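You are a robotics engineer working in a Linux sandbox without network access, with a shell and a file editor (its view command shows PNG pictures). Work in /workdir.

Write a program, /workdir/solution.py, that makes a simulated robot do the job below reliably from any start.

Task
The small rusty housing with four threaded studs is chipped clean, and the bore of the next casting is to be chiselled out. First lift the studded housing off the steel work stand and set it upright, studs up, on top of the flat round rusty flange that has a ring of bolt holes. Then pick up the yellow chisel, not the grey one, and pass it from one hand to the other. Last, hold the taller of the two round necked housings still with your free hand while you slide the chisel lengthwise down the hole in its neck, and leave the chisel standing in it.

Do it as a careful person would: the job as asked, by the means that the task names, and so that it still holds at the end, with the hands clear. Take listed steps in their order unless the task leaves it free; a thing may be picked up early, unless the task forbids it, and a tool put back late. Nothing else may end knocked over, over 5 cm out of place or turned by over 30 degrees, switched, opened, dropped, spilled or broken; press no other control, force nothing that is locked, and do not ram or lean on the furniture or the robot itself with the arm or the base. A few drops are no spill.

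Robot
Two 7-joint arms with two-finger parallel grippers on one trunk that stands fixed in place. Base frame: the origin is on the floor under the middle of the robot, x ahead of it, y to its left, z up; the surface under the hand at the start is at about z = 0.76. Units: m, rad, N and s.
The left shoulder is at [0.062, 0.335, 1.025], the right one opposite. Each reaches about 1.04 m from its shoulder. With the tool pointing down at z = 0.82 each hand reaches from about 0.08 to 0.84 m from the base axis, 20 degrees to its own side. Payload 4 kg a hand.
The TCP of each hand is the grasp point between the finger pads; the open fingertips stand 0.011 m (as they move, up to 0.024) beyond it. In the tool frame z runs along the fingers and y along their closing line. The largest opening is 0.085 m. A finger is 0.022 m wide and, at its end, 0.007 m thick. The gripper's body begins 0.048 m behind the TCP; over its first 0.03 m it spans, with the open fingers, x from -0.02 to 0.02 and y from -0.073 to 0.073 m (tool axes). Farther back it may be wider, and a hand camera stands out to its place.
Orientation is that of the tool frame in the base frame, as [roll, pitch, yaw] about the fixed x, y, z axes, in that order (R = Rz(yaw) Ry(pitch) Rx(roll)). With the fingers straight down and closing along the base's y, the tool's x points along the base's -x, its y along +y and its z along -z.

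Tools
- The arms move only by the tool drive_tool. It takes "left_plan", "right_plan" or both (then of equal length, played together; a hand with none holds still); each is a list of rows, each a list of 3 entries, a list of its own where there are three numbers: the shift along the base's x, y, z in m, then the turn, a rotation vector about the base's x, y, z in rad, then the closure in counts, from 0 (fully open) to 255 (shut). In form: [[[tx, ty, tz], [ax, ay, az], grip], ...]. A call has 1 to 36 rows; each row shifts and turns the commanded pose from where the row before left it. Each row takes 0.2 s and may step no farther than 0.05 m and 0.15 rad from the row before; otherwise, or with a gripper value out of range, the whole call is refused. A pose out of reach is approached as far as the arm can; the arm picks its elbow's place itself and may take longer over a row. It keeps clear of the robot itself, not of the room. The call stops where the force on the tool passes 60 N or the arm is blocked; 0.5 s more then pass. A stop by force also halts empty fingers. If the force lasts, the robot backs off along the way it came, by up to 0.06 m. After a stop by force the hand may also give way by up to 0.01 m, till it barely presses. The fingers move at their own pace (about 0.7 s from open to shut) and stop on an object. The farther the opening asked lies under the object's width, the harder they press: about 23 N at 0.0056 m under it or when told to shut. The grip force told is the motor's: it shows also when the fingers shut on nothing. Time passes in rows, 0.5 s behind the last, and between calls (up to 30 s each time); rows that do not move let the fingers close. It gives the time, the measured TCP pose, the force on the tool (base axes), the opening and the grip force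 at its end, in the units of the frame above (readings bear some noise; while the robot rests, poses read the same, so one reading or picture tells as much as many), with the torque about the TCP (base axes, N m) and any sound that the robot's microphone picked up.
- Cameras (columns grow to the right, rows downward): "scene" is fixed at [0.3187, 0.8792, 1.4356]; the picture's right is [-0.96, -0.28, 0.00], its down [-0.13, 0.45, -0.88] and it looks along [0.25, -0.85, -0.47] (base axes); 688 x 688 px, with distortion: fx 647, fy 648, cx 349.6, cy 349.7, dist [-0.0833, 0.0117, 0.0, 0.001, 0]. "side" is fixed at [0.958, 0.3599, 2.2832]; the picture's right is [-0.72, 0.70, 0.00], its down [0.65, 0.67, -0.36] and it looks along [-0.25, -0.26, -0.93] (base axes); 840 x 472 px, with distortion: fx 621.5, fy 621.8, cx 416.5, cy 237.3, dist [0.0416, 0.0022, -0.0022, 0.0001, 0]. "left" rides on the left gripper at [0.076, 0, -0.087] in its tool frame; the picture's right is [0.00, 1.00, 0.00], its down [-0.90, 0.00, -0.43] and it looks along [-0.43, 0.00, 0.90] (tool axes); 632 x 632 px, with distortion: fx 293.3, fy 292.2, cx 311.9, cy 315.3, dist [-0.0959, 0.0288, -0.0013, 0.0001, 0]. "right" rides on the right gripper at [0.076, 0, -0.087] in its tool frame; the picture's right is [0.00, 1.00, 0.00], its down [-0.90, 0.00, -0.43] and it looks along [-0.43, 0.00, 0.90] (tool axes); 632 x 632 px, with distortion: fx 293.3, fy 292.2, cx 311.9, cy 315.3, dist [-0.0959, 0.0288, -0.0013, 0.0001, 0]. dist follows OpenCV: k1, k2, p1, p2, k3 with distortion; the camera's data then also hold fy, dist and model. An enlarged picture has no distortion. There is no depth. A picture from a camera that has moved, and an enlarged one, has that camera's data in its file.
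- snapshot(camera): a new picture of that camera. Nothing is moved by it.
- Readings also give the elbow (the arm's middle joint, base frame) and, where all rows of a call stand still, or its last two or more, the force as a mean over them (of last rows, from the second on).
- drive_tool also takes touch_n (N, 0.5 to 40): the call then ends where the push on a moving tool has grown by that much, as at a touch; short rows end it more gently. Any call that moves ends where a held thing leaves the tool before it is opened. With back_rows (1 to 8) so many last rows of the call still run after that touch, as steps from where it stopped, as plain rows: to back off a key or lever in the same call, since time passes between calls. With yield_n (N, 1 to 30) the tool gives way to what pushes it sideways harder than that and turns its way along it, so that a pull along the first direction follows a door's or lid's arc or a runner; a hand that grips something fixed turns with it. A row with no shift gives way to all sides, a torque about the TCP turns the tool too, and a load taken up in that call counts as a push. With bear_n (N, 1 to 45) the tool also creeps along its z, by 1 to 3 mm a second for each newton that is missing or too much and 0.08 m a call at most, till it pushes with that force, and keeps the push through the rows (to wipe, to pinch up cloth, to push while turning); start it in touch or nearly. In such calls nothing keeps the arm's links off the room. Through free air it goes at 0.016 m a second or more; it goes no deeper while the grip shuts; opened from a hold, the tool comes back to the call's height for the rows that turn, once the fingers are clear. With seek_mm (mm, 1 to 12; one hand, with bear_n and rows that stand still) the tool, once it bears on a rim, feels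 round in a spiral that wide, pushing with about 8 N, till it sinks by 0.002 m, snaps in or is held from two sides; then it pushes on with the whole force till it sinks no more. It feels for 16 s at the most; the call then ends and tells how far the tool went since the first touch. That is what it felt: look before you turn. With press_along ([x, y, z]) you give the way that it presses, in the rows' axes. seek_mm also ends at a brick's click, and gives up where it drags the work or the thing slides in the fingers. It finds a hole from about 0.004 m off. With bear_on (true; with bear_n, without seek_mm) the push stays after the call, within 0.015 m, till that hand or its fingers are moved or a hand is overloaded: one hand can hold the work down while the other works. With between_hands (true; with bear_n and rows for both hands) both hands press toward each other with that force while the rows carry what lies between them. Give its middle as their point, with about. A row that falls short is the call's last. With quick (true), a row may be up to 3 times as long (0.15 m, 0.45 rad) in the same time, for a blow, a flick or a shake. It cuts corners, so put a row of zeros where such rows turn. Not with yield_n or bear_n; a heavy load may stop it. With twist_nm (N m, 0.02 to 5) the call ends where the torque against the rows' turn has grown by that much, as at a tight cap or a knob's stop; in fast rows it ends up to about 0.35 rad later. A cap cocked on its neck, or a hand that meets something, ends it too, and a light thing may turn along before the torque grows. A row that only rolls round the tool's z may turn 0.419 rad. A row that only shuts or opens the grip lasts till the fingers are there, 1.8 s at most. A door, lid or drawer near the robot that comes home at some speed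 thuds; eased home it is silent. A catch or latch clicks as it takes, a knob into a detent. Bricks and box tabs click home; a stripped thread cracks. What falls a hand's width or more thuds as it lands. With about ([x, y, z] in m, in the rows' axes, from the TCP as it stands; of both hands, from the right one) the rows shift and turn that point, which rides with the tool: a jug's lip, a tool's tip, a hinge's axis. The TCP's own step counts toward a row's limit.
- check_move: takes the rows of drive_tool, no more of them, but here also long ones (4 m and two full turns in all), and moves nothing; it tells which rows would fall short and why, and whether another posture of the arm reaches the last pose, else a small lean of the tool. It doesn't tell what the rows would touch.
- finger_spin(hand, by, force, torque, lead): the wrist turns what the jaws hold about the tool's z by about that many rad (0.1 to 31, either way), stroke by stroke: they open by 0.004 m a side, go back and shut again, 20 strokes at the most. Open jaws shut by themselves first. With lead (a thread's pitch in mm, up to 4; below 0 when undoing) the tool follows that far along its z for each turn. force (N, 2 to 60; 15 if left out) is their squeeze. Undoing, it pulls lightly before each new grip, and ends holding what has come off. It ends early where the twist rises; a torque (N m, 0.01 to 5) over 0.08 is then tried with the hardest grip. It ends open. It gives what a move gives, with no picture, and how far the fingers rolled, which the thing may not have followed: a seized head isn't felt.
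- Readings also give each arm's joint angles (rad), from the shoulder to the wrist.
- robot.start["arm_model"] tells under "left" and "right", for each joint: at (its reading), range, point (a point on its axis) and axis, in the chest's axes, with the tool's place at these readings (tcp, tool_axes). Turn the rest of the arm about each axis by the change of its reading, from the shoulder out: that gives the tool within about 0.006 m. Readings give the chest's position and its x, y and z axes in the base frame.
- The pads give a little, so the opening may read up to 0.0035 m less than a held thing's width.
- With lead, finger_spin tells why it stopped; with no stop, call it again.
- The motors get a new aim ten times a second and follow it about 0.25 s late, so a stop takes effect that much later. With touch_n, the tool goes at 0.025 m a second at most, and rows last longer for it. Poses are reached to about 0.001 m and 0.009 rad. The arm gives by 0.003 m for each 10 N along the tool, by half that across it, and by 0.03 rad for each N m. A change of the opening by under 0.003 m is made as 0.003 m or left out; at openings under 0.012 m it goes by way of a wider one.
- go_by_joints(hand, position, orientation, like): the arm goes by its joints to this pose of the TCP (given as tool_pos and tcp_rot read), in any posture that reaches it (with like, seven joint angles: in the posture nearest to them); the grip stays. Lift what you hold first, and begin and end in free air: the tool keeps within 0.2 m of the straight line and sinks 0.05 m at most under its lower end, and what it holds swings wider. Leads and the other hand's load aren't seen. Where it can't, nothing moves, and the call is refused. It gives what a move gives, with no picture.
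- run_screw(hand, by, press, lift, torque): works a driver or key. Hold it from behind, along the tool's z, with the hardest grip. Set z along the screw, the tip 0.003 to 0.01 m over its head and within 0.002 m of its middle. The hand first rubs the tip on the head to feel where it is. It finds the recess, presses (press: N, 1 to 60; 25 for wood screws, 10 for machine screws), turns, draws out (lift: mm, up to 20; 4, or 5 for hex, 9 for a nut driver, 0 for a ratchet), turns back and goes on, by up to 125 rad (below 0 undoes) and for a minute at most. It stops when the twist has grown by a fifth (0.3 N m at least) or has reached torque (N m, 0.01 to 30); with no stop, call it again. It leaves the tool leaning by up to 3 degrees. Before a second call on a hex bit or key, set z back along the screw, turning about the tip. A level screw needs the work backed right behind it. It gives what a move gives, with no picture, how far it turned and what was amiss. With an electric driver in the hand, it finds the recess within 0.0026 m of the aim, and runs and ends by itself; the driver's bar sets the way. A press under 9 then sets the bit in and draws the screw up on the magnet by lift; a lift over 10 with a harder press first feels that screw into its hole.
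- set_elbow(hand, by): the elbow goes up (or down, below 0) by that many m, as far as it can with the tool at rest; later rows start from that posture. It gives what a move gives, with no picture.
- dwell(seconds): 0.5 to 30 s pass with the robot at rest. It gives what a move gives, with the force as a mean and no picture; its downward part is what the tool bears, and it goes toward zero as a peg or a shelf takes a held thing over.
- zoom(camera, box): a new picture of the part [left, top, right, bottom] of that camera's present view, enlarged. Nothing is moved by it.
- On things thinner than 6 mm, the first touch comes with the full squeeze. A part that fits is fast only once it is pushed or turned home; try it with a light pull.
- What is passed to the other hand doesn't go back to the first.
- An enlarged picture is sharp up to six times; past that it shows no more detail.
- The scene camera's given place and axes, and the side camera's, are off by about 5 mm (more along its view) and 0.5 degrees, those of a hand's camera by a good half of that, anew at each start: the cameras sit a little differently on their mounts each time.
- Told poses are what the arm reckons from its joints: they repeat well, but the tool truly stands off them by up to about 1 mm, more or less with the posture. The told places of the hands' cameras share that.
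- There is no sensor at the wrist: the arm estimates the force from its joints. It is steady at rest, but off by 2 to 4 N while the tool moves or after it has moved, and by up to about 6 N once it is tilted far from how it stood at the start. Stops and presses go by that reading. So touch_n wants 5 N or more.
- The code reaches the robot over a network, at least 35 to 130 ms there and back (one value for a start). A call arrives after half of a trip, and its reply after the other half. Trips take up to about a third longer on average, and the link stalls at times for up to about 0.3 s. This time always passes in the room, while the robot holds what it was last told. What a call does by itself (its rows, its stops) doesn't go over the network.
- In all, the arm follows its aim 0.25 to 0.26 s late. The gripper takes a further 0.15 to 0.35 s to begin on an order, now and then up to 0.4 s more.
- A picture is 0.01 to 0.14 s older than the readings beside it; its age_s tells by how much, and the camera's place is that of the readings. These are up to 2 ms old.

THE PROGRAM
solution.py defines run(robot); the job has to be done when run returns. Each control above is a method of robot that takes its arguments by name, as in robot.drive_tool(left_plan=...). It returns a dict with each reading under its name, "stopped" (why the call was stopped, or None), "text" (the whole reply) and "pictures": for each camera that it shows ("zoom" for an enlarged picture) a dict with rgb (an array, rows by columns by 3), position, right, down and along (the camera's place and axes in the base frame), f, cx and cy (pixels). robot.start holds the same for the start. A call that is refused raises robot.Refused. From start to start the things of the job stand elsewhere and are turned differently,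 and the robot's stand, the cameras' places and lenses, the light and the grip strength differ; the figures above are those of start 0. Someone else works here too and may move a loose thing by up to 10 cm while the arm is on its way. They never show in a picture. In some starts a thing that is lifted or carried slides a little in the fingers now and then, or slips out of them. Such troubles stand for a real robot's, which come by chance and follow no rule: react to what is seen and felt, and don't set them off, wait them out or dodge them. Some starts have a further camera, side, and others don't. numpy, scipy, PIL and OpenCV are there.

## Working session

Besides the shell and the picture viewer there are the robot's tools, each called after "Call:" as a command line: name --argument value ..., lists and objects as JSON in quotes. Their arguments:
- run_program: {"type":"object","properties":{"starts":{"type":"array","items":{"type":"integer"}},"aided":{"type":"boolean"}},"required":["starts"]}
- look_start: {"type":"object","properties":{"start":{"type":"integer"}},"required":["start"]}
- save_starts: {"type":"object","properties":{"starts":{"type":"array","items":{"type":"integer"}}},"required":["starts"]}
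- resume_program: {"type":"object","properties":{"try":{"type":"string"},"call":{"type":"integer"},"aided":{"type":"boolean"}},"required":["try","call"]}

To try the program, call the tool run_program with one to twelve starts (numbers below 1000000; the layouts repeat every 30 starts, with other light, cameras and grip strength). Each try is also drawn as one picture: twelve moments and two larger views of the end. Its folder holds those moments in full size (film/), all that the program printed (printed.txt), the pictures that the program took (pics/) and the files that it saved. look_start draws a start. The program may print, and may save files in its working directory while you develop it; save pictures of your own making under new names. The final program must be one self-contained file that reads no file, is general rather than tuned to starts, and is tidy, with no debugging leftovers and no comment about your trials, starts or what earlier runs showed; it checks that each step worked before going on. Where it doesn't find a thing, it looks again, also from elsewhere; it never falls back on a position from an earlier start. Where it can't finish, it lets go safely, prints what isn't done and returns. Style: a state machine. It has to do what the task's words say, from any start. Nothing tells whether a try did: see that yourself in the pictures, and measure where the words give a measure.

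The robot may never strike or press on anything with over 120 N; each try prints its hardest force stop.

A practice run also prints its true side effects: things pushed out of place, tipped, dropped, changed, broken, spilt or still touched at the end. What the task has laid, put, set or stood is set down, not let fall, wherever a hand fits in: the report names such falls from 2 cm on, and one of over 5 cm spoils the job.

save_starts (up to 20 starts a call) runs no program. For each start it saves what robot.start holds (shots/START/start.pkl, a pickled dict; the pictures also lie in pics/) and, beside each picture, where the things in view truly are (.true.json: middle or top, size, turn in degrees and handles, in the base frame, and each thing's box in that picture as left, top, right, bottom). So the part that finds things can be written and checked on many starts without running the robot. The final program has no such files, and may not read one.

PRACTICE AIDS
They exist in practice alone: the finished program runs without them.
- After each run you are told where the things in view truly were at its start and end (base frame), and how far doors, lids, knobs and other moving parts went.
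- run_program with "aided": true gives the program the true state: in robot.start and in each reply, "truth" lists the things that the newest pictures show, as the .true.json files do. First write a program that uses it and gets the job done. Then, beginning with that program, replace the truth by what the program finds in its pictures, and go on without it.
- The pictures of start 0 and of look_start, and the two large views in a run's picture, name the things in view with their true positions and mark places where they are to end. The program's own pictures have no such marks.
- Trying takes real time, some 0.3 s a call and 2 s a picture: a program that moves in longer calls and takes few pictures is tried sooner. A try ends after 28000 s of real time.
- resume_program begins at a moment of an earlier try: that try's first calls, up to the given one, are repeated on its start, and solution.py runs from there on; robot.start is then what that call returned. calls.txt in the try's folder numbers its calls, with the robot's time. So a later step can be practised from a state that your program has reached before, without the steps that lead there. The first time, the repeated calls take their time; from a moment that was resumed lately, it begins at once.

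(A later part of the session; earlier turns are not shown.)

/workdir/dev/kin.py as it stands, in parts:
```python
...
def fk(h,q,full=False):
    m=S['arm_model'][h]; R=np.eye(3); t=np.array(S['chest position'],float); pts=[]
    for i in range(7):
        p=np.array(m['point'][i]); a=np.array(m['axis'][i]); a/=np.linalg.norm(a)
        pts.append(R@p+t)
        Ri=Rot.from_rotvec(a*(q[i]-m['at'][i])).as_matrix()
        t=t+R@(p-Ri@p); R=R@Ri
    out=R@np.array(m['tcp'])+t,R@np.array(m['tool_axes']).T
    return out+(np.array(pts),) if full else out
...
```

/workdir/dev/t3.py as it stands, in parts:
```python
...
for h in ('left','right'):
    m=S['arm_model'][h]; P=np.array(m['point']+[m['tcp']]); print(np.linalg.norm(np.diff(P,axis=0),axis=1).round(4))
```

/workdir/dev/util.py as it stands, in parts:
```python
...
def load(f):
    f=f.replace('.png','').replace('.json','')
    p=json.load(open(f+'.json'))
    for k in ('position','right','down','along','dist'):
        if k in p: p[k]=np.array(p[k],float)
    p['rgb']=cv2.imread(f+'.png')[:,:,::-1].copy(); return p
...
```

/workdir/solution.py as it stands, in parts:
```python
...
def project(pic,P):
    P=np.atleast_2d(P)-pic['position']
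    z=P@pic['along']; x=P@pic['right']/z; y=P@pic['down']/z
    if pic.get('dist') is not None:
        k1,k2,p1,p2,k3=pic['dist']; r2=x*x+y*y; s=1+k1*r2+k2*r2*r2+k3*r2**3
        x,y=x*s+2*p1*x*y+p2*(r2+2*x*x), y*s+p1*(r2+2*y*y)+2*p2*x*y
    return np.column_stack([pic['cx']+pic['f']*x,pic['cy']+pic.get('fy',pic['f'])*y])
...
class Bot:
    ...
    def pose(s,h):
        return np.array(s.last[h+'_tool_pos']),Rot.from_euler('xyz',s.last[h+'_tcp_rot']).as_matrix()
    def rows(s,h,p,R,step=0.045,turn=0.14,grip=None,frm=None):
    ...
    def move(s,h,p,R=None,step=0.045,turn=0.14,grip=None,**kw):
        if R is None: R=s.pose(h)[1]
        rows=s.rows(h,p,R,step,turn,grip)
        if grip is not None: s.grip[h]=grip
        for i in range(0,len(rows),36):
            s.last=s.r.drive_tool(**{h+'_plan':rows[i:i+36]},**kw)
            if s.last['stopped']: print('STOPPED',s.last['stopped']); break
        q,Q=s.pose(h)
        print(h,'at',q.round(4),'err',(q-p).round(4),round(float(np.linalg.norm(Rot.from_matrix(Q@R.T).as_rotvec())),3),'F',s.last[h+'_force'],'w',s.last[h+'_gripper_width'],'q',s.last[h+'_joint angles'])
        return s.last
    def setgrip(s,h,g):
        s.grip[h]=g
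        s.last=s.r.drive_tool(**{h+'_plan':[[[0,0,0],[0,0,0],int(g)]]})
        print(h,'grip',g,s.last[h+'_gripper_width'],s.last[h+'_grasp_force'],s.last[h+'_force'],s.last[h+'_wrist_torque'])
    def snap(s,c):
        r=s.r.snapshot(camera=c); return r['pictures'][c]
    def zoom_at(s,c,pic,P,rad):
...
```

View /workdir/view/a.png

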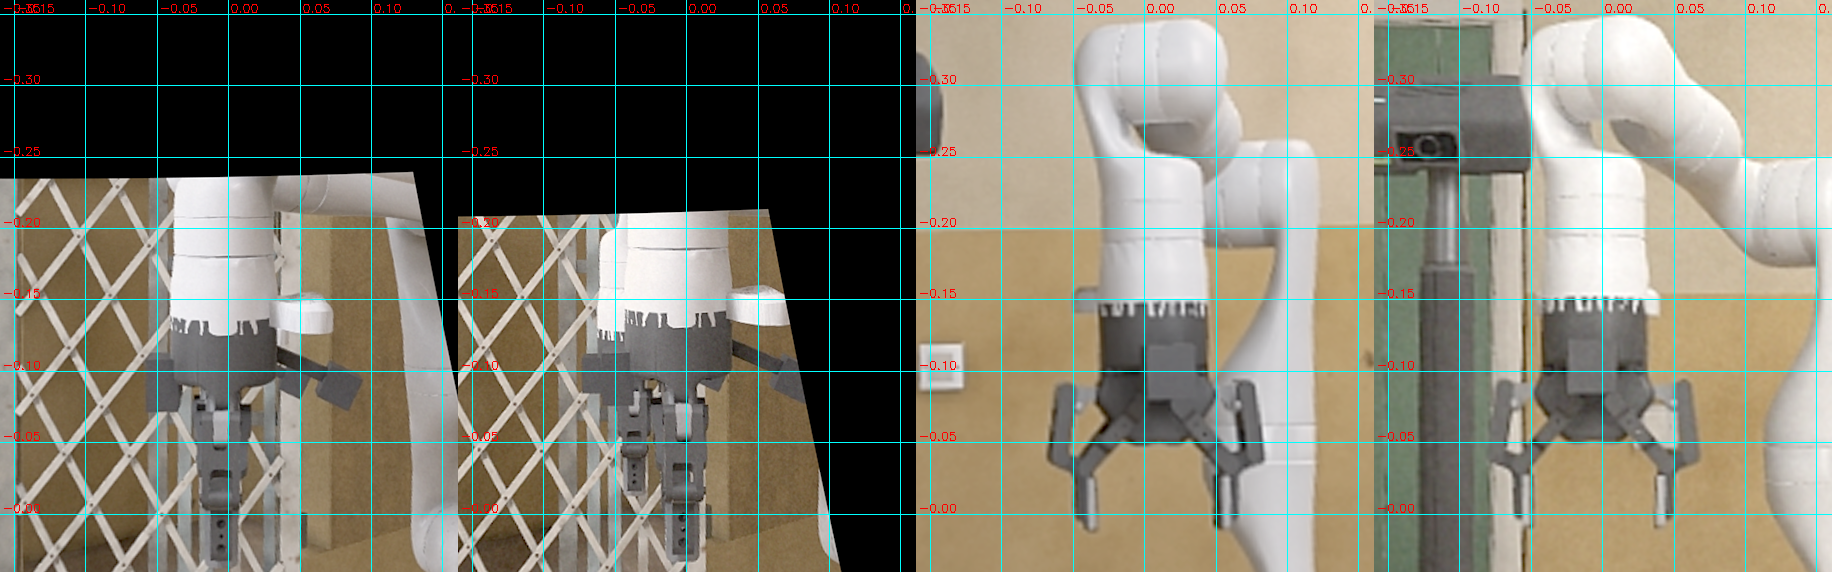

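```bash
cd /workdir/dev && df -h /workdir | tail -1 && cat > base.py <<'EOF'
import pickle
import cv2
import numpy as np
from scipy.spatial.transform import Rotation

UP = np.array([0.0, 0.0, 1.0])
def unit(v):
    v = np.asarray(v, float); return v / np.linalg.norm(v)
def turn(v): return Rotation.from_rotvec(v).as_matrix()
def turn_between(R0, R1): return Rotation.from_matrix(R1 @ R0.T).as_rotvec()
def azimuth(v): return float(np.arctan2(v[1], v[0]))
def heading(a): return np.array([np.cos(a), np.sin(a), 0.0])
def wrap(a): return (a + np.pi) % (2*np.pi) - np.pi
def aim(az, dip, roll=0.0):
    level = np.array([[0, 0, 1], [0, -1, 0], [1, 0, 0]], float)
    return turn([0, 0, az]) @ turn([0, dip, 0]) @ level @ turn([0, 0, roll])
def axes(z, y):
    z = unit(z); y = unit(y - z * (y @ z)); return np.column_stack([np.cross(y, z), y, z])
CAMERA_AT = np.array([0.076, 0.0, -0.087]); CAMERA_DIP = 0.444
def view_pose(eye, target, az=None):
    d = np.asarray(target) - eye
    az = azimuth(d) if az is None else az
    R = aim(az, np.arctan2(-d[2], d @ heading(az)) - CAMERA_DIP)
    return eye - R @ CAMERA_AT, R
def project(pic,P):
    P=np.atleast_2d(P)-pic['position']
    z=P@pic['along']; x=P@pic['right']/z; y=P@pic['down']/z
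    if pic.get('dist') is not None:
        k1,k2,p1,p2,k3=pic['dist']; r2=x*x+y*y; s=1+k1*r2+k2*r2*r2+k3*r2**3
        x,y=x*s+2*p1*x*y+p2*(r2+2*x*x), y*s+p1*(r2+2*y*y)+2*p2*x*y
    return np.column_stack([pic['cx']+pic['f']*x,pic['cy']+pic.get('fy',pic['f'])*y])

class Chain:
    def __init__(self, start, hand):
        m = start['arm_model'][hand]
        base, chest = np.array(start['chest position']), np.array(start['chest axes']).T
        self.zero = np.array(m['at']); self.low, self.high = np.array(m['range']).T
        self.points = np.array(m['point']) @ chest.T + base
        self.axes = np.array([unit(chest @ a) for a in m['axis']])
        self.tcp = chest @ m['tcp'] + base
        self.tool = chest @ np.array(m['tool_axes']).T
        self.shoulder = np.append(self.points[0, :2], self.points[1, 2])
    def forward(self, q):
        R, t, points, axes_ = np.eye(3), np.zeros(3), [], []
        for p, step, a in zip(self.points, Rotation.from_rotvec(self.axes * (q - self.zero)[:, None]).as_matrix(), self.axes):
            points.append(R @ p + t); axes_.append(R @ a)
            t = t + R @ (p - step @ p); R = R @ step
        return R @ self.tcp + t, R @ self.tool, np.array(points), np.array(axes_)
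    def solve(self, p, R, seed=None):
        sign = np.sign(self.axes[0, 2])
        rest = np.array([sign * azimuth(p - 0.31 * R[:, 2] - self.shoulder), 0.6, 0, 1.4, 0, 0.5, 0])
        best = None
        seeds = [seed] if seed is not None else [np.r_[rest[:5], b, r] for b in (1.0, -1.0) for r in (-2.0, 0.0, 2.0)]
        for q in seeds:
            q = np.array(q, float)
            for i in range(60):
                tcp, tool, points, ax = self.forward(q)
                miss = np.r_[p - tcp, 0.3 * turn_between(tool, R)]
                J = np.vstack([np.cross(ax, tcp - points).T, 0.3 * ax.T])
                pull = np.array([1, 1, 30, 1, 6, 1, 2]) * 1e-4 * (1 if i < 40 else 0.3)
                want = np.array([q[0], q[1], 0, q[3], 0, q[5], 0]) if i < 40 else q
                step = np.linalg.solve(J.T @ J + np.diag(pull + 1e-3*(i<40)), J.T @ miss + pull * (want - q))
                q = np.clip(q + step * min(1, 0.4 / (np.abs(step).max() + 1e-9)), self.low + 0.03, self.high - 0.03)
            cost = 1000 * np.linalg.norm(miss) + 3 * q[2] ** 2 + 0.6 * q[4] ** 2 + 0.1 * q[6] ** 2
            if best is None or cost < best[0]: best = cost, q, np.linalg.norm(miss)
        return best[1], best[2]

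class Bot:
    def __init__(s, robot):
        s.r = robot; s.last = robot.start; s.grip = {'left': 0, 'right': 0}
        s.chain = {h: Chain(robot.start, h) for h in s.grip}; s.shots = []; s.T = {}
        s.note(robot.start)
    def note(s, r):
        for t in r.get('truth') or []: s.T[t['name']] = t
    def true(s, key):
        return [t for n, t in s.T.items() if key in n and 'centre' in t][0]
    def pose(s, h):
        return np.array(s.last[h + '_tool_pos']), Rotation.from_euler('xyz', s.last[h + '_tcp_rot']).as_matrix()
    def report(s, h, p, R, tag):
        q, Q = s.pose(h); L = s.last
        print(f"{L['time_s']:.1f} {tag} {h} at {q.round(3)} err {np.linalg.norm(q-p):.4f} {np.linalg.norm(turn_between(Q,R)):.3f} F {L[h+'_force']} w {L[h+'_gripper_width']} q {np.round(L[h+'_joint angles'],2).tolist()} elb {np.round(L[h+'_elbow'],2).tolist()}", 'STOPPED ' + str(L['stopped']) if L['stopped'] else '')
    def line(s, h, p, R=None, step=0.04, spin=0.12, grip=None, **kw):
        p0, R0 = s.pose(h); R = R0 if R is None else R
        d = np.asarray(p) - p0; a = turn_between(R0, R)
        n = max(1, int(np.ceil(max(np.linalg.norm(d) / step, np.linalg.norm(a) / spin))))
        if grip is not None: s.grip[h] = counts(grip)
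        rows = [[(d / n).tolist(), (a / n).tolist(), s.grip[h]]] * n
        for i in range(0, n, 36):
            s.last = s.r.drive_tool(**{h + '_plan': rows[i:i + 36]}, **kw)
            if s.last['stopped']: break
        s.report(h, p, R, 'line'); return s.last['stopped']
    def goto(s, h, p, R):
        q, e = s.chain[h].solve(np.asarray(p), R)
        try:
            s.last = s.r.go_by_joints(hand=h, position=[float(v) for v in p], orientation=Rotation.from_matrix(R).as_euler('xyz').tolist(), like=q.tolist())
            s.report(h, p, R, 'goto')
        except s.r.Refused as x:
            print('REFUSED', x, q.round(2), e); s.line(h, p, R)
    def elbow(s, h, by):
        p, R = s.pose(h)
        try: s.last = s.r.set_elbow(hand=h, by=by); s.report(h, p, R, 'elbow')
        except s.r.Refused as x: print('REFUSED', x)
    def fingers(s, h, w):
        s.grip[h] = counts(w)
        s.last = s.r.drive_tool(**{h + '_plan': [[[0, 0, 0], [0, 0, 0], s.grip[h]]]})
        print(' ', h, 'fingers', w, s.last[h + '_gripper_width'], s.last[h + '_grasp_force'], s.last[h + '_force'], s.last['stopped'])
        return s.last[h + '_gripper_width']
    def keep(s, tag, c, r, pic):
        s.note(r); pic = dict(pic); pic['rgb'] = cv2.imencode('.png', pic['rgb'])[1]
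        with open('shots.pkl', 'ab') as f:
            pickle.dump(dict(tag=tag, cam=c, pic=pic, truth=dict(s.T), read={k: v for k, v in s.last.items() if k not in ('pictures', 'text', 'truth', 'arm_model')}), f)
    def snap(s, c, tag):
        r = s.r.snapshot(camera=c); s.keep(tag, c, r, r['pictures'][c]); return r['pictures'][c]
    def zoom(s, c, tag, P, rad):
        if c in s.grip:
            p, R = s.pose(c); pic = dict(s.r.start['pictures'][c]); C = R @ turn([0, -CAMERA_DIP, 0])
            pic.update(position=p + R @ CAMERA_AT, right=C[:, 1], down=-C[:, 0], along=C[:, 2])
        else: pic = s.r.start['pictures'][c]
        uv = project(pic, P)[0]; h = pic['f'] * rad / ((np.asarray(P) - pic['position']) @ pic['along'])
        H, W = pic['rgb'].shape[:2]; box = [max(0, uv[0] - h), max(0, uv[1] - h), min(W, uv[0] + h), min(H, uv[1] + h)]
        if box[2] - box[0] < 16 or box[3] - box[1] < 16: return
        r = s.r.zoom(camera=c, box=[int(b) for b in box]); s.keep(tag, c, r, r['pictures']['zoom']); return r['pictures']['zoom']
def counts(w): return int(np.clip(round(255 * (1 - w / 0.085)), 0, 255))
EOF
cat > ex3.py <<'EOF'

rad = np.radians
def run(robot):
    b = Bot(robot); cen = lambda k: np.array(b.true(k)['centre'])
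    def tell(k):
        t = b.true(k); print('   TRUE', k, t['centre'], t['yaw'], t['tilt'])
    b.goto('left', *view_pose(np.array([0.62, 0.33, 1.30]), [0.72, 0.30, 0.76], az=0.0))
    b.snap('left', 'survey')
    b.goto('right', *view_pose(np.array([0.58, -0.27, 1.30]), [0.62, -0.25, 0.76], az=0.2))
    b.snap('right', 'survey')
    H = cen('studded')
    b.goto('right', *view_pose(np.array([0.72, -0.08, 1.28]), [0.87, 0.04, 1.0]))
    b.snap('right', 'stand'); H = cen('studded'); b.zoom('right', 'stand_z', H, 0.10)
    b.line('right', *view_pose(H + [-0.13, 0.0, 0.18], H))
    b.zoom('right', 'stand_z2', H, 0.09); H = cen('studded')
    n = unit([0.4116, 0.1083, 0.9049]); ex = unit([0.9102, 0.0009, -0.4141])
    R = axes(ex, n); G = H + n * 0.012 - ex * 0.040
    b.goto('right', G - ex * 0.12 + n * 0.03, R)
    b.line('right', G - ex * 0.065, R, grip=0.024)
    b.snap('right', 'pregrasp'); tell('studded')
    G = cen('studded') + n * 0.012 - ex * 0.040
    b.line('right', G - ex * 0.065, R)
    b.line('right', G, R, touch_n=10)
    b.fingers('right', 0)
    b.line('right', G + unit(n + UP) * 0.06, R, step=0.012)
    b.snap('right', 'lifted'); tell('studded')
    if b.last['right_gripper_width'] < 0.004: print('LOST'); b.fingers('right',0.03); b.line('right', b.pose('right')[0]-ex*0.1+UP*0.05); b.snap('right','lost'); b.snap('side','lost'); tell('studded'); return
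    F = cen('flange'); az = rad(-30); R = aim(az, 0, -np.pi / 2)
    b.line('right', G + [-0.10, -0.12, 0.07], aim(0, 0.2, -np.pi / 2), step=0.03, spin=0.08)
    b.line('right', F - heading(az) * 0.14 + UP * 0.2, aim(az, 0.3, -np.pi / 2), step=0.03, spin=0.08)
    b.elbow('right', 0.3)
    b.snap('right', 'overflange'); tell('studded'); tell('flange'); F = cen('flange')
    if b.last['right_gripper_width'] < 0.004: print('LOST'); b.snap('side','lost'); tell('studded'); return
    P = F - heading(az) * 0.039 + UP * (0.015 + 0.0485)
    b.line('right', P + UP * 0.03, R, step=0.02, spin=0.06)
    b.snap('right', 'hover'); tell('studded'); tell('flange')
    b.line('right', P - UP * 0.01, R, step=0.003, touch_n=7)
    b.fingers('right', 0.024)
    b.line('right', P - heading(az) * 0.06, R, step=0.015)
    b.line('right', P - heading(az) * 0.08 + UP * 0.2, aim(az, 0.6, -np.pi / 2), grip=0.085)
    b.goto('right', *view_pose(F + [-0.12, 0.06, 0.30], F))
    b.zoom('right', 'placed', F + UP * 0.03, 0.11); tell('studded')
    # chisel
    C = cen('yellow')
    b.goto('right', *view_pose(C + [-0.03, 0, 0.36], C, az=azimuth(C - b.chain['right'].shoulder)))
    b.snap('right', 'chisel'); C = cen('yellow'); blade = rad(b.true('yellow')['yaw'])
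    R = aim(blade + np.pi, np.pi / 2)
    b.goto('right', C + UP * 0.15, R)
    b.line('right', C + UP * 0.09, R, grip=0.05)
    b.snap('right', 'chisel_pre'); C = cen('yellow'); blade = rad(b.true('yellow')['yaw']); tell('yellow')
    R = aim(blade + np.pi, np.pi / 2)
    b.line('right', C + UP * 0.09, R)
    G = np.r_[C[:2], 0.7865]
    b.line('right', G + UP * 0.025, R)
    b.line('right', G, R, touch_n=10)
    b.fingers('right', 0)
    b.line('right', G + UP * 0.06, R, step=0.015)
    b.snap('right', 'chisel_up'); tell('yellow')
    b.line('right', np.r_[G[:2], 1.0], R)
    if b.last['right_gripper_width'] < 0.01: print('LOST'); b.snap('right','lost'); tell('yellow'); return
    M = np.array([0.58, 0.05, 1.04]); azr = rad(45)
    q7 = b.last['right_joint angles'][6]; want = wrap(azr - blade - np.pi)
    if abs(want) > 1.2 and want * q7 > 0: want -= np.sign(want) * 2 * np.pi
    for k in (0.5, 1.0):
        b.line('right', np.r_[G[:2], 1.0] * (1 - k) + k * np.array([0.5, -0.15, 1.04]), aim(blade + np.pi + k * want, np.pi / 2))
    dip = rad(30); RL = aim(rad(-45), dip)
    T = M + heading(azr) * 0.0155 + UP * 0.075
    b.goto('left', T - RL[:, 2] * 0.16 + UP*0.03, RL)
    b.line('right', M, aim(azr, 0), spin=0.09)
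    b.elbow('right', 0.3)
    b.snap('left', 'offer'); b.snap('right', 'offer'); tell('yellow')
    if b.last['right_gripper_width'] < 0.01: print('LOST'); return
    C = cen('yellow'); T = C + UP * 0.075 - RL[:, 2] * 0.005
    b.line('left', T - RL[:, 2] * 0.06, RL, grip=0.05)
    b.snap('left', 'offer2')
    b.line('left', T, RL, touch_n=10)
    b.fingers('left', 0)
    b.fingers('right', 0.06)
    b.line('right', M - heading(azr) * 0.15, aim(azr, 0), step=0.025, grip=0.06)
    b.snap('right', 'passed'); b.snap('left', 'passed'); tell('yellow')
    if b.last['left_gripper_width'] < 0.01: print('LOST'); return
    rel = cen('yellow') - b.pose('left')[0]
    B = cen('tall bearing'); neck = np.r_[B[:2], 0.857]
    b.line('left', np.r_[B[:2], 1.12] - heading(rad(-45)) * 0.12, RL, step=0.03)
    d = neck - b.chain['right'].shoulder; azh = azimuth(d); RH = aim(azh, rad(14))
    b.line('right', neck - heading(azh) * 0.12 + UP * 0.13, aim(azh, rad(10)), grip=0.085)
    b.snap('right', 'neck'); tell('tall bearing'); B = cen('tall bearing'); neck = np.r_[B[:2], 0.857]
    b.line('right', neck - heading(azh) * 0.055 + UP * 0.05, RH, step=0.02)
    b.snap('right', 'neck2')
    b.line('right', neck - heading(azh) * 0.05, RH, step=0.02)
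    b.line('right', neck - heading(azh) * 0.004, RH, touch_n=12)
    b.fingers('right', 0)
    P = np.r_[B[:2], 0.878 + 0.098 + 0.015] - rel
    b.line('left', P + UP * 0.03, RL, step=0.02)
    b.line('left', P, RL, step=0.02)
    b.snap('right', 'tip'); b.snap('left', 'tip'); tell('yellow'); tell('tall bearing')
    P[:2] += (cen('tall bearing') - cen('yellow'))[:2]
    b.line('left', P, RL)
    b.line('left', P - UP * 0.145, RL, step=0.005, touch_n=7)
    b.snap('right', 'in'); tell('yellow')
    b.fingers('left', 0.05)
    b.line('left', b.pose('left')[0] - RL[:, 2] * 0.12, RL, step=0.02)
    b.fingers('right', 0.085)
    b.line('right', neck - heading(azh) * 0.055, RH, step=0.02)
    b.line('right', neck - heading(azh) * 0.10 + UP * 0.13, RH, step=0.03)
    b.snap('right', 'end'); b.snap('left', 'end'); tell('yellow'); tell('tall bearing')
EOF
cat base.py ex3.py > ../solution.py; python3 - <<'EOF'
import sys; sys.path.insert(0,'/workdir/dev')
from base import *
import time
S=pickle.load(open('/workdir/shots/0/start.pkl','rb')); R_=Chain(S,'right'); L_=Chain(S,'left'); rad=np.radians
def t(c,name,p,R):
    t0=time.time(); q,e=c.solve(np.array(p),R); print(name,np.round(p,3),q.round(2),round(e,4),c.forward(q)[2][3].round(2),round(time.time()-t0,2))
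t(L_,'Lsurvey',*view_pose(np.array([0.62, 0.33, 1.30]), [0.72, 0.30, 0.76], az=0.0))
t(R_,'Rsurvey',*view_pose(np.array([0.58, -0.27, 1.30]), [0.62, -0.25, 0.76], az=0.2))
t(R_,'stand',*view_pose(np.array([0.72, -0.08, 1.28]), [0.87, 0.04, 1.0]))
n = unit([0.4116, 0.1083, 0.9049]); ex = unit([0.9102, 0.0009, -0.4141])
for H in ([0.873,0.103,1.022],[0.923,0.053,1.022]):
    H=np.array(H); t(R_,'close',*view_pose(H + [-0.13, 0.0, 0.18], H)); t(R_,'grasp',H + n * 0.012 - ex * 0.040,axes(ex,n)); t(R_,'pre',H + n * 0.04 - ex * 0.16,axes(ex,n))
print(aim(0,0,-np.pi/2).round(2))
for az in (20,0,-30,-50):
    t(R_,'place%d'%az,np.array([0.693,-0.361,0.8385])-heading(rad(az))*0.039,aim(rad(az),0,-np.pi/2))
t(R_,'offer',[0.58,0.05,1.04],aim(rad(45),0)); t(R_,'back',[0.47,-0.06,1.04],aim(rad(45),0)); t(L_,'take',[0.59,0.06,1.115],aim(rad(-45),rad(30))); t(L_,'take',[0.49,0.16,1.22],aim(rad(-45),rad(30)))
for B in ([0.744,0.413,0.857],[0.794,0.363,0.857],[0.744,0.313,0.857]):
    B=np.array(B); az=azimuth(B-R_.shoulder); t(R_,'hold',B-heading(az)*0.004,aim(az,rad(14))); t(L_,'ins',B+[0,0,0.08],aim(rad(-45),rad(30)))
for y in (0,90,170,180,190,270): t(R_,'pick%d'%y,[0.49,-0.33,0.787],aim(rad(y),np.pi/2))
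EOF
```

```text
/dev/vda        252G  1.8G   80G   3% /
Lsurvey [0.61  0.33  1.185] [-0.    0.13 -0.    1.46 -0.    0.92  0.  ] 0.0 [0.11 0.34 1.44] 0.06
Rsurvey [ 0.558 -0.274  1.187] [ 0.06  0.08 -0.    1.46 -0.07  1.09  0.15] 0.0 [ 0.09 -0.33  1.44] 0.06
stand [ 0.749 -0.057  1.171] [ 0.1   0.47 -0.19  1.35 -0.75  0.46  0.99] 0.0 [ 0.25 -0.32  1.4 ] 0.06
close [0.783 0.103 1.094] [ 0.84  0.85  0.2   0.91  0.85  0.71 -1.25] 0.0 [ 0.28 -0.1   1.3 ] 0.07
grasp [0.842 0.104 1.049] [0.78 1.01 0.2  0.8  0.97 0.63 0.32] 0.0 [ 0.32 -0.08  1.25] 0.07
pre [0.744 0.107 1.124] [0.91 0.76 0.18 1.07 1.07 0.72 0.22] 0.0 [ 0.24 -0.1   1.33] 0.07
close [0.833 0.053 1.094] [ 0.73  0.87  0.2   0.88  0.77  0.63 -1.12] 0.0 [ 0.3  -0.12  1.3 ] 0.07
grasp [0.892 0.054 1.049] [0.67 1.04 0.19 0.73 0.89 0.56 0.45] 0.0 [ 0.35 -0.11  1.24] 0.07
pre [0.794 0.057 1.124] [0.79 0.76 0.18 1.06 1.04 0.62 0.3 ] 0.0 [ 0.27 -0.13  1.33] 0.07
[[ 0.  0.  1.]
 [ 1. -0.  0.]
 [ 0.  1.  0.]]
place20 [ 0.656 -0.374  0.838] [-0.33  1.28  0.16  2.07  0.74 -1.83  1.59] 0.0 [ 0.44 -0.46  1.14] 0.07
place0 [ 0.654 -0.361  0.838] [-0.    1.32  0.13  2.22  0.04 -1.98  1.46] 0.0 [ 0.47 -0.34  1.13] 0.07
place-30 [ 0.659 -0.341  0.838] [ 0.39  1.27 -0.02  2.   -0.93 -1.66  1.48] 0.0 [ 0.43 -0.18  1.15] 0.07
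place-50 [ 0.668 -0.331  0.838] [ 0.43  1.29 -0.13  1.64 -1.32 -1.64  1.81] 0.0 [ 0.43 -0.16  1.14] 0.07
offer [0.58 0.05 1.04] [ 0.48  0.7  -0.    2.21  0.31 -1.35 -0.07] 0.0 [ 0.3  -0.21  1.35] 0.07
back [ 0.47 -0.06  1.04] [ 0.4   0.68  0.21  2.5  -2.56  1.83  3.02] 0.0813 [ 0.31 -0.23  1.35] 0.07
take [0.59  0.06  1.115] [ 0.15  0.2  -0.09  1.93 -1.49  0.46  1.79] 0.0 [0.14 0.32 1.44] 0.06
take [0.49 0.16 1.22] [ 0.   -0.16  0.07  1.94 -1.04  0.85  1.38] 0.0 [-0.01  0.34  1.44] 0.06
hold [0.741 0.41  0.857] [ 0.82  1.48 -0.    0.51  0.01 -0.18 -0.01] 0.0 [ 0.35 -0.03  1.06] 0.06
ins [0.744 0.413 0.937] [-0.62  0.89 -0.21  1.39 -1.16  0.93  2.07] 0.0 [0.32 0.52 1.29] 0.07
hold [0.791 0.36  0.857] [ 0.75  1.48 -0.    0.52  0.01 -0.18 -0.01] 0.0 [ 0.37 -0.05  1.06] 0.07
ins [0.794 0.363 0.937] [-0.51  0.94 -0.23  1.28 -1.15  0.85  1.97] 0.0 [0.35 0.5  1.27] 0.07
hold [0.741 0.31  0.857] [ 0.75  1.28 -0.    1.03  0.   -0.5  -0.  ] 0.0 [ 0.36 -0.06  1.14] 0.06
ins [0.744 0.313 0.937] [-0.26  0.81  0.14  1.56  1.61 -0.98 -0.93] 0.0 [0.35 0.41 1.32] 0.06
pick0 [ 0.49  -0.33   0.787] [-0.    0.66 -0.    1.9   0.    0.59  0.  ] 0.0 [ 0.32 -0.34  1.36] 0.06
pick90 [ 0.49  -0.33   0.787] [-0.06  0.66 -0.08  1.9   0.09  0.59  1.49] 0.0 [ 0.32 -0.35  1.36] 0.06
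pick170 [ 0.49  -0.33   0.787] [-0.11  0.66 -0.15  1.9   0.17  0.59  2.81] 0.0 [ 0.32 -0.36  1.36] 0.07
pick180 [ 0.49  -0.33   0.787] [ 0.11  0.66  0.16  1.91 -0.17  0.59 -2.98] 0.0 [ 0.32 -0.31  1.36] 0.07
pick190 [ 0.49  -0.33   0.787] [ 0.1   0.66  0.15  1.9  -0.17  0.59 -2.81] 0.0 [ 0.32 -0.31  1.36] 0.06
pick270 [ 0.49  -0.33   0.787] [ 0.05  0.65  0.08  1.9  -0.09  0.59 -1.49] 0.0 [ 0.32 -0.32  1.36] 0.07
```

```bash
cd /workdir/dev && sed -i 's/M = np.array(\[0.58, 0.05, 1.04\])/M = np.array([0.60, 0.15, 1.08])/; s/M - heading(azr) \* 0.15/M - heading(azr) * 0.11/' ex3.py && cat base.py ex3.py > ../solution.py
```

```text
(no output)
```

Call:
run_program --starts '[0]' --aided true

```text
start 0: the program ran to its end; ended at 144 s after 78 calls; force stops 0; side effects: none; picture: runs/005_start0/film.png
truly, at the start (base frame, m): studded suction housing middle [0.873, 0.053, 1.022], turned -87.0 degrees; adapter flange middle [0.693, -0.411, 0.775], turned -82.0 degrees; yellow cold chisel middle [0.443, -0.293, 0.771], turned -104.0 degrees; tall bearing housing middle [0.744, 0.363, 0.819], turned -65.0 degrees; tall housing bush top [0.744, 0.363, 0.76], turned -90.0 degrees
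truly, at the end (base frame, m): studded suction housing middle [0.695, -0.41, 0.827], turned -120.0 degrees; adapter flange middle [0.693, -0.411, 0.775], turned -82.0 degrees; yellow cold chisel middle [0.738, 0.358, 0.857], turned 46.0 degrees; tall bearing housing middle [0.744, 0.362, 0.819], turned -66.0 degrees; tall housing bush top [0.744, 0.362, 0.76], turned -91.0 degrees; scale flake middle [0.806, 0.182, 0.967], turned -70.0 degrees; scale flake middle [0.848, 0.188, 0.967], turned 20.0 degrees; short bearing housing middle [0.605, 0.411, 0.794], turned -43.0 degrees; steel work stand middle [0.87, 0.092, 0.892], turned -75.0 degrees; rust flake middle [0.551, 0.669, 0.762], turned 103.0 degrees; rust flake middle [1.013, 0.314, 0.762], turned 87.0 degrees
truly, parts that move: lattice gate turns from 32 (shut) to -35 (open) degrees: 0 at the start, 0 to 0 on the way, 0 at the end; slatted gate leaf turns from 0 (shut) to 170 (open) degrees: 0 at the start, 0 to 0 on the way, 0 at the end
1.078] 105.0 90
114.1 line left at [0.659 0.448 1.121] err 0.0010 0.007 F [1.5, 0.8, -1.1] w 0.0215 q [-0.55, 0.54, 0.17, 1.4, -1.19, 1.34, 1.86] elb [0.24, 0.45, 1.38] 
116.1 line right at [0.659 0.278 0.987] err 0.0009 0.007 F [-3.6, 2.1, 0.0] w 0.0853 q [0.66, 0.96, -0.23, 1.47, -0.06, -0.68, 0.22] elb [0.33, -0.12, 1.27] 
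   TRUE tall bearing [0.744, 0.363, 0.819] -65.0 0
118.1 line right at [0.706 0.324 0.908] err 0.0011 0.006 F [-1.6, -0.3, 0.4] w 0.0853 q [0.7, 1.18, -0.2, 1.14, -0.06, -0.49, 0.24] elb [0.36, -0.08, 1.19] 
119.5 line right at [0.709 0.327 0.857] err 0.0009 0.007 F [-0.9, 1.2, 0.2] w 0.0853 q [0.7, 1.27, -0.21, 1.09, -0.02, -0.54, 0.22] elb [0.37, -0.08, 1.15] 
122.1 line right at [0.741 0.36  0.855] err 0.0019 0.008 F [-2.0, 1.5, 1.5] w 0.0853 q [0.73, 1.37, -0.18, 0.81, -0.05, -0.36, 0.23] elb [0.37, -0.06, 1.11] 
  right fingers 0 0.0635 22.4 [-4.1, 1.7, 1.9] None
126.6 line left at [0.74  0.366 1.1  ] err 0.0016 0.008 F [1.2, 0.8, -0.5] w 0.0215 q [-0.35, 0.63, 0.15, 1.31, -1.23, 1.16, 1.76] elb [0.29, 0.42, 1.36] 
127.8 line left at [0.741 0.365 1.07 ] err 0.0004 0.003 F [1.1, 0.9, 0.1] w 0.0215 q [-0.36, 0.65, 0.13, 1.37, -1.26, 1.12, 1.84] elb [0.3, 0.42, 1.36] 
   TRUE yellow [0.744, 0.362, 0.991] 77.0 90
   TRUE tall bearing [0.744, 0.363, 0.819] -65.0 0
128.8 line left at [0.741 0.366 1.07 ] err 0.0002 0.003 F [1.1, -0.1, 0.2] w 0.0215 q [-0.36, 0.65, 0.13, 1.36, -1.26, 1.12, 1.84] elb [0.3, 0.43, 1.36] 
135.5 line left at [0.742 0.366 0.936] err 0.0115 0.006 F [3.3, -0.2, 0.9] w 0.0215 q [-0.39, 0.84, 0.07, 1.5, -1.43, 1.02, 2.19] elb [0.35, 0.45, 1.31] STOPPED stopped in row 29 (left hand): the force on the tool changed by as much as was asked; the commanded pose now lies on the row's line, as far along as the tool got
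   TRUE yellow [0.745, 0.364, 0.858] 123.0 90
  left fingers 0.05 0.0505 0.5 [1.6, 0.2, 0.7] None
139.6 line left at [0.668 0.439 0.995] err 0.0006 0.007 F [1.7, -0.3, -0.5] w 0.0505 q [-0.55, 0.7, 0.12, 1.56, -1.29, 1.2, 2.15] elb [0.29, 0.48, 1.35] 
  right fingers 0.085 0.0853 0.0 [-2.3, 0.8, 0.1] None
142.2 line right at [0.705 0.324 0.858] err 0.0008 0.005 F [-0.5, 2.2, -1.8] w 0.0853 q [0.7, 1.26, -0.2, 1.11, -0.02, -0.55, 0.22] elb [0.37, -0.08, 1.15] 
144.0 line right at [0.674 0.291 0.987] err 0.0007 0.007 F [0.2, 2.7, -2.8] w 0.0853 q [0.69, 0.96, -0.18, 1.36, -0.1, -0.5, 0.24] elb [0.33, -0.12, 1.27] 
   TRUE yellow [0.738, 0.358, 0.857] 46.0 95
   TRUE tall bearing [0.744, 0.362, 0.819] -66.0 0
```

```bash
cd /workdir && head -62 runs/005_start0/printed.txt | sed 's/ elb.*\] / /' | cut -c1-170
```

```text
8.4 goto left at [0.609 0.33  1.184] err 0.0007 0.006 F [0.2, -1.1, -0.6] w 0.0853 q [0.04, 0.13, 0.06, 1.46, -0.01, 0.93, 0.02] 
16.2 goto right at [ 0.558 -0.275  1.187] err 0.0005 0.005 F [-0.6, 0.6, -0.2] w 0.0853 q [0.1, 0.08, 0.04, 1.46, -0.08, 1.09, 0.15] 
19.9 goto right at [ 0.749 -0.057  1.17 ] err 0.0002 0.002 F [-0.9, 2.0, 0.4] w 0.0853 q [0.1, 0.47, -0.18, 1.35, -0.77, 0.46, 1.0] 
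23.0 line right at [0.784 0.052 1.094] err 0.0011 0.004 F [-2.6, 1.3, 0.5] w 0.0853 q [1.19, 1.0, 1.26, 1.13, -0.66, 0.52, -0.31] 
29.2 goto right at [0.745 0.057 1.126] err 0.0004 0.001 F [-2.0, -1.9, -3.7] w 0.0853 q [0.86, 0.67, 0.18, 1.23, 1.16, 0.64, 0.14] 
31.6 line right at [0.782 0.054 1.076] err 0.0001 0.003 F [-3.5, -1.7, 0.6] w 0.0235 q [0.83, 0.78, 0.22, 1.2, 1.21, 0.55, 0.06] 
   TRUE studded [0.873, 0.053, 1.022] -87.0 25
32.5 line right at [0.782 0.054 1.076] err 0.0001 0.003 F [-3.5, -1.6, 0.7] w 0.0235 q [0.83, 0.78, 0.22, 1.2, 1.21, 0.55, 0.06] 
35.7 line right at [0.842 0.054 1.049] err 0.0004 0.001 F [-2.9, 0.5, -0.7] w 0.0235 q [0.72, 0.92, 0.17, 1.0, 1.15, 0.54, 0.17] 
  right fingers 0 0.0085 23.0 [-3.9, -0.8, -1.1] None
38.8 line right at [0.856 0.058 1.094] err 0.0143 0.018 F [-1.8, -1.4, -9.5] w 0.0085 q [0.66, 0.92, 0.04, 0.81, 1.02, 0.66, 0.44] 
   TRUE studded [0.886, 0.058, 1.065] -87.0 27
41.2 line right at [ 0.739 -0.064  1.134] err 0.0150 0.014 F [-1.9, 0.4, -8.8] w 0.0085 q [0.9, 0.55, 0.43, 1.72, 2.16, 0.55, -1.02] 
44.5 line right at [ 0.572 -0.344  0.976] err 0.0028 0.013 F [-3.5, -2.5, -8.3] w 0.0085 q [0.8, 0.61, 0.43, 2.38, 2.11, 0.97, -1.53] 
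45.8 
   TRUE studded [0.603, -0.36, 0.953] -121.0 18
   TRUE flange [0.693, -0.411, 0.775] -82.0 0
48.9 line right at [ 0.66  -0.391  0.869] err 0.0008 0.006 F [-2.3, -2.1, -9.6] w 0.0085 q [0.51, 1.22, 0.3, 2.1, 2.26, 1.46, -1.88] 
   TRUE studded [0.695, -0.41, 0.857] -120.0 0
   TRUE flange [0.693, -0.411, 0.775] -82.0 0
52.3 line right at [ 0.66  -0.391  0.838] err 0.0098 0.009 F [-2.6, -2.9, -3.5] w 0.0085 q [0.51, 1.31, 0.3, 2.05, 2.23, 1.47, -1.91] STOPPED stopped in row 13 (right han
  right fingers 0.024 0.024 0.1 [-3.3, -1.8, 0.9] None
56.3 line right at [ 0.607 -0.362  0.837] err 0.0014 0.006 F [-1.3, -4.0, -1.4] w 0.0245 q [0.6, 1.32, 0.22, 2.17, 2.12, 1.57, -1.97] 
58.8 line right at [ 0.591 -0.352  1.039] err 0.0008 0.005 F [-2.6, -4.0, -0.4] w 0.0853 q [0.61, 0.25, 0.34, 2.1, 1.48, 0.58, -0.49] 
67.8 goto right at [ 0.588 -0.359  0.961] err 0.0006 0.003 F [-1.0, -0.4, -0.8] w 0.0853 q [0.32, 0.35, 0.11, 2.18, -1.36, -0.48, 0.82] 
   TRUE studded [0.695, -0.41, 0.827] -120.0 0
72.7 goto right at [ 0.391 -0.295  1.017] err 0.0004 0.005 F [0.0, -1.2, 0.0] w 0.0853 q [0.1, -0.24, -0.01, 2.3, 0.01, 0.55, -0.02] 
77.2 goto right at [ 0.443 -0.293  0.921] err 0.0002 0.004 F [0.2, -2.4, 1.0] w 0.0853 q [0.05, 0.33, -0.05, 1.9, 0.03, 0.91, 1.21] 
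78.2 line right at [ 0.443 -0.293  0.86 ] err 0.0006 0.008 F [-0.9, -1.2, 2.0] w 0.0505 q [0.04, 0.44, -0.06, 1.98, 0.03, 0.72, 1.21] 
   TRUE yellow [0.443, -0.293, 0.771] -104.0 0
79.2 line right at [ 0.443 -0.294  0.862] err 0.0008 0.004 F [-1.5, -1.4, 1.1] w 0.0505 q [0.05, 0.43, -0.05, 1.99, 0.04, 0.72, 1.2] 
80.2 line right at [ 0.444 -0.293  0.811] err 0.0013 0.002 F [-2.1, -1.9, 2.0] w 0.0505 q [0.06, 0.54, -0.05, 2.04, 0.05, 0.56, 1.18] 
81.8 line right at [ 0.442 -0.293  0.787] err 0.0012 0.002 F [0.2, -2.1, 1.7] w 0.0505 q [0.06, 0.59, -0.05, 2.06, 0.06, 0.49, 1.18] 
  right fingers 0 0.022 22.9 [-0.6, -2.1, 1.3] None
85.1 line right at [ 0.443 -0.293  0.848] err 0.0011 0.003 F [-0.3, -0.5, -6.2] w 0.022 q [0.05, 0.47, -0.07, 2.0, 0.05, 0.68, 1.18] 
   TRUE yellow [0.444, -0.293, 0.831] -104.0 0
86.7 line right at [ 0.442 -0.293  1.   ] err 0.0009 0.006 F [0.7, -3.3, -3.5] w 0.022 q [0.02, 0.24, -0.09, 1.75, 0.02, 1.16, 1.22] 
88.2 line right at [ 0.473 -0.221  1.019] err 0.0014 0.004 F [-0.6, -1.8, -4.3] w 0.022 q [0.19, 0.31, -0.09, 1.57, 0.03, 1.25, 0.77] 
89.4 line right at [ 0.501 -0.15   1.04 ] err 0.0006 0.007 F [0.6, -2.9, -2.9] w 0.022 q [0.37, 0.42, -0.02, 1.35, 0.02, 1.38, 0.39] 
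94.4 goto left at [0.513 0.259 1.265] err 0.0003 0.002 F [2.4, -0.4, -0.1] w 0.0853 q [-0.24, -0.06, 0.17, 1.71, -1.03, 1.21, 1.45] 
98.7 line right at [0.6  0.15 1.08] err 0.0005 0.006 F [-1.1, 2.6, -5.4] w 0.022 q [0.05, 0.98, -1.03, 1.94, -0.0, -1.04, 0.79] 
101.0 
   TRUE yellow [0.613, 0.161, 1.08] 78.0 91
102.5 line left at [0.573 0.201 1.188] err 0.0005 0.005 F [1.9, 1.3, 1.2] w 0.0505 q [-0.14, 0.08, 0.06, 1.83, -1.16, 0.9, 1.6] 
105.7 line left at [0.609 0.163 1.158] err 0.0010 0.005 F [0.9, 1.6, 0.8] w 0.0505 q [-0.06, 0.17, 0.0, 1.82, -1.24, 0.76, 1.65] 
  left fingers 0 0.0215 22.5 [0.7, 0.9, -0.8] None
  right fingers 0.06 0.0607 0.0 [-3.1, 2.2, 0.7] None
110.5 line right at [0.522 0.072 1.08 ] err 0.0003 0.000 F [-1.8, 3.7, -1.8] w 0.0605 q [0.44, 0.58, -0.27, 2.31, 0.12, -1.28, 0.12] 
   TRUE yellow [0.613, 0.161, 1.078] 105.0 90
114.1 line left at [0.659 0.448 1.121] err 0.0010 0.007 F [1.5, 0.8, -1.1] w 0.0215 q [-0.55, 0.54, 0.17, 1.4, -1.19, 1.34, 1.86] 
116.1 line right at [0.659 0.278 0.987] err 0.0009 0.007 F [-3.6, 2.1, 0.0] w 0.0853 q [0.66, 0.96, -0.23, 1.47, -0.06, -0.68, 0.22] 
   TRUE tall bearing [0.744, 0.363, 0.819] -65.0 0
118.1 line right at [0.706 0.324 0.908] err 0.0011 0.006 F [-1.6, -0.3, 0.4] w 0.0853 q [0.7, 1.18, -0.2, 1.14, -0.06, -0.49, 0.24] 
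119.5 line right at [0.709 0.327 0.857] err 0.0009 0.007 F [-0.9, 1.2, 0.2] w 0.0853 q [0.7, 1.27, -0.21, 1.09, -0.02, -0.54, 0.22] 
122.1 line right at [0.741 0.36  0.855] err 0.0019 0.008 F [-2.0, 1.5, 1.5] w 0.0853 q [0.73, 1.37, -0.18, 0.81, -0.05, -0.36, 0.23] 
  right fingers 0 0.0635 22.4 [-4.1, 1.7, 1.9] None
126.6 line left at [0.74  0.366 1.1  ] err 0.0016 0.008 F [1.2, 0.8, -0.5] w 0.0215 q [-0.35, 0.63, 0.15, 1.31, -1.23, 1.16, 1.76] 
127.8 line left at [0.741 0.365 1.07 ] err 0.0004 0.003 F [1.1, 0.9, 0.1] w 0.0215 q [-0.36, 0.65, 0.13, 1.37, -1.26, 1.12, 1.84] 
   TRUE yellow [0.744, 0.362, 0.991] 77.0 90
   TRUE tall bearing [0.744, 0.363, 0.819] -65.0 0
128.8 line left at [0.741 0.366 1.07 ] err 0.0002 0.003 F [1.1, -0.1, 0.2] w 0.0215 q [-0.36, 0.65, 0.13, 1.36, -1.26, 1.12, 1.84] 
135.5 line left at [0.742 0.366 0.936] err 0.0115 0.006 F [3.3, -0.2, 0.9] w 0.0215 q [-0.39, 0.84, 0.07, 1.5, -1.43, 1.02, 2.19] STOPPED stopped in row 29 (left hand): t
```

View /workdir/runs/005_start0/film.png

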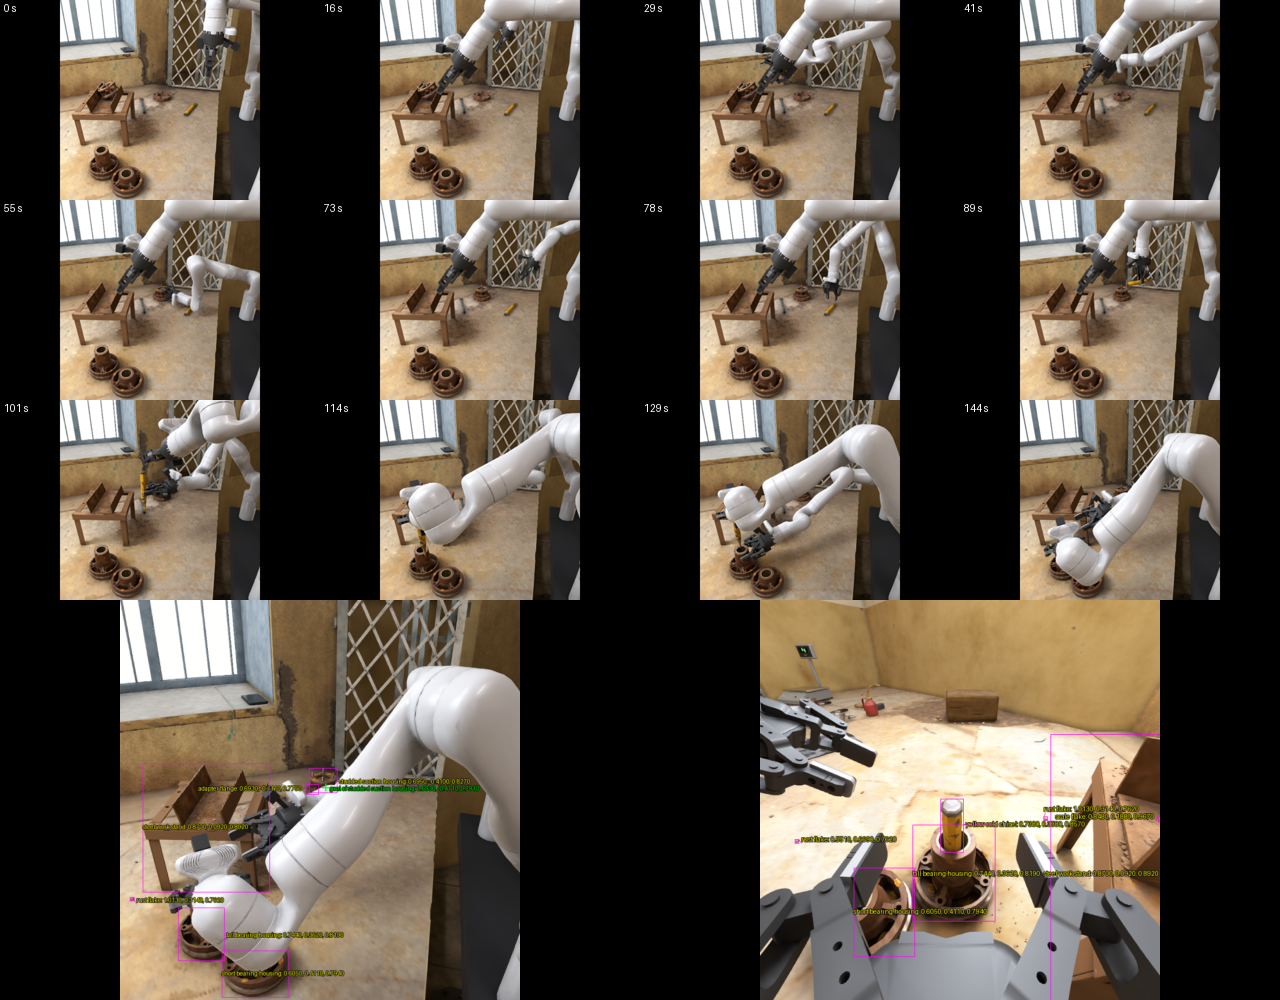

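```bash
cd /workdir/dev && python3 - <<'EOF'
s=open('base.py').read()
s=s.replace("UP = np.array([0.0, 0.0, 1.0])\n","UP = np.array([0.0, 0.0, 1.0])\nsay = print\ndef print(*a):\n    with open('log.txt', 'a') as f: say(*a, file=f)\n",1)
s=s.replace("        s.report(h, p, R, 'line'); return s.last['stopped']","""        s.report(h, p, R, 'line'); stopped = s.last['stopped']
        extra = [l for l in s.last['text'].split('\\n') if not l.startswith(('time_s', 'left_', 'right_', 'chest', 'left joints', 'right joints'))]
        if extra and not stopped: print('   TEXT', extra)
        if stopped and 'as much as was asked' not in stopped: say(s.last['time_s'], stopped[:200], extra)
        if not stopped and np.linalg.norm(s.pose(h)[0] - p) > 0.003:
            s.last = s.r.dwell(seconds=0.6); s.report(h, p, R, 'dwell')
        return stopped""")
open('base.py','w').write(s)
EOF
sed -i "s/print('LOST')/say('LOST', b.last['time_s'])/" ex3.py; cat base.py ex3.py > ../solution.py
```

```text
(no output)
```

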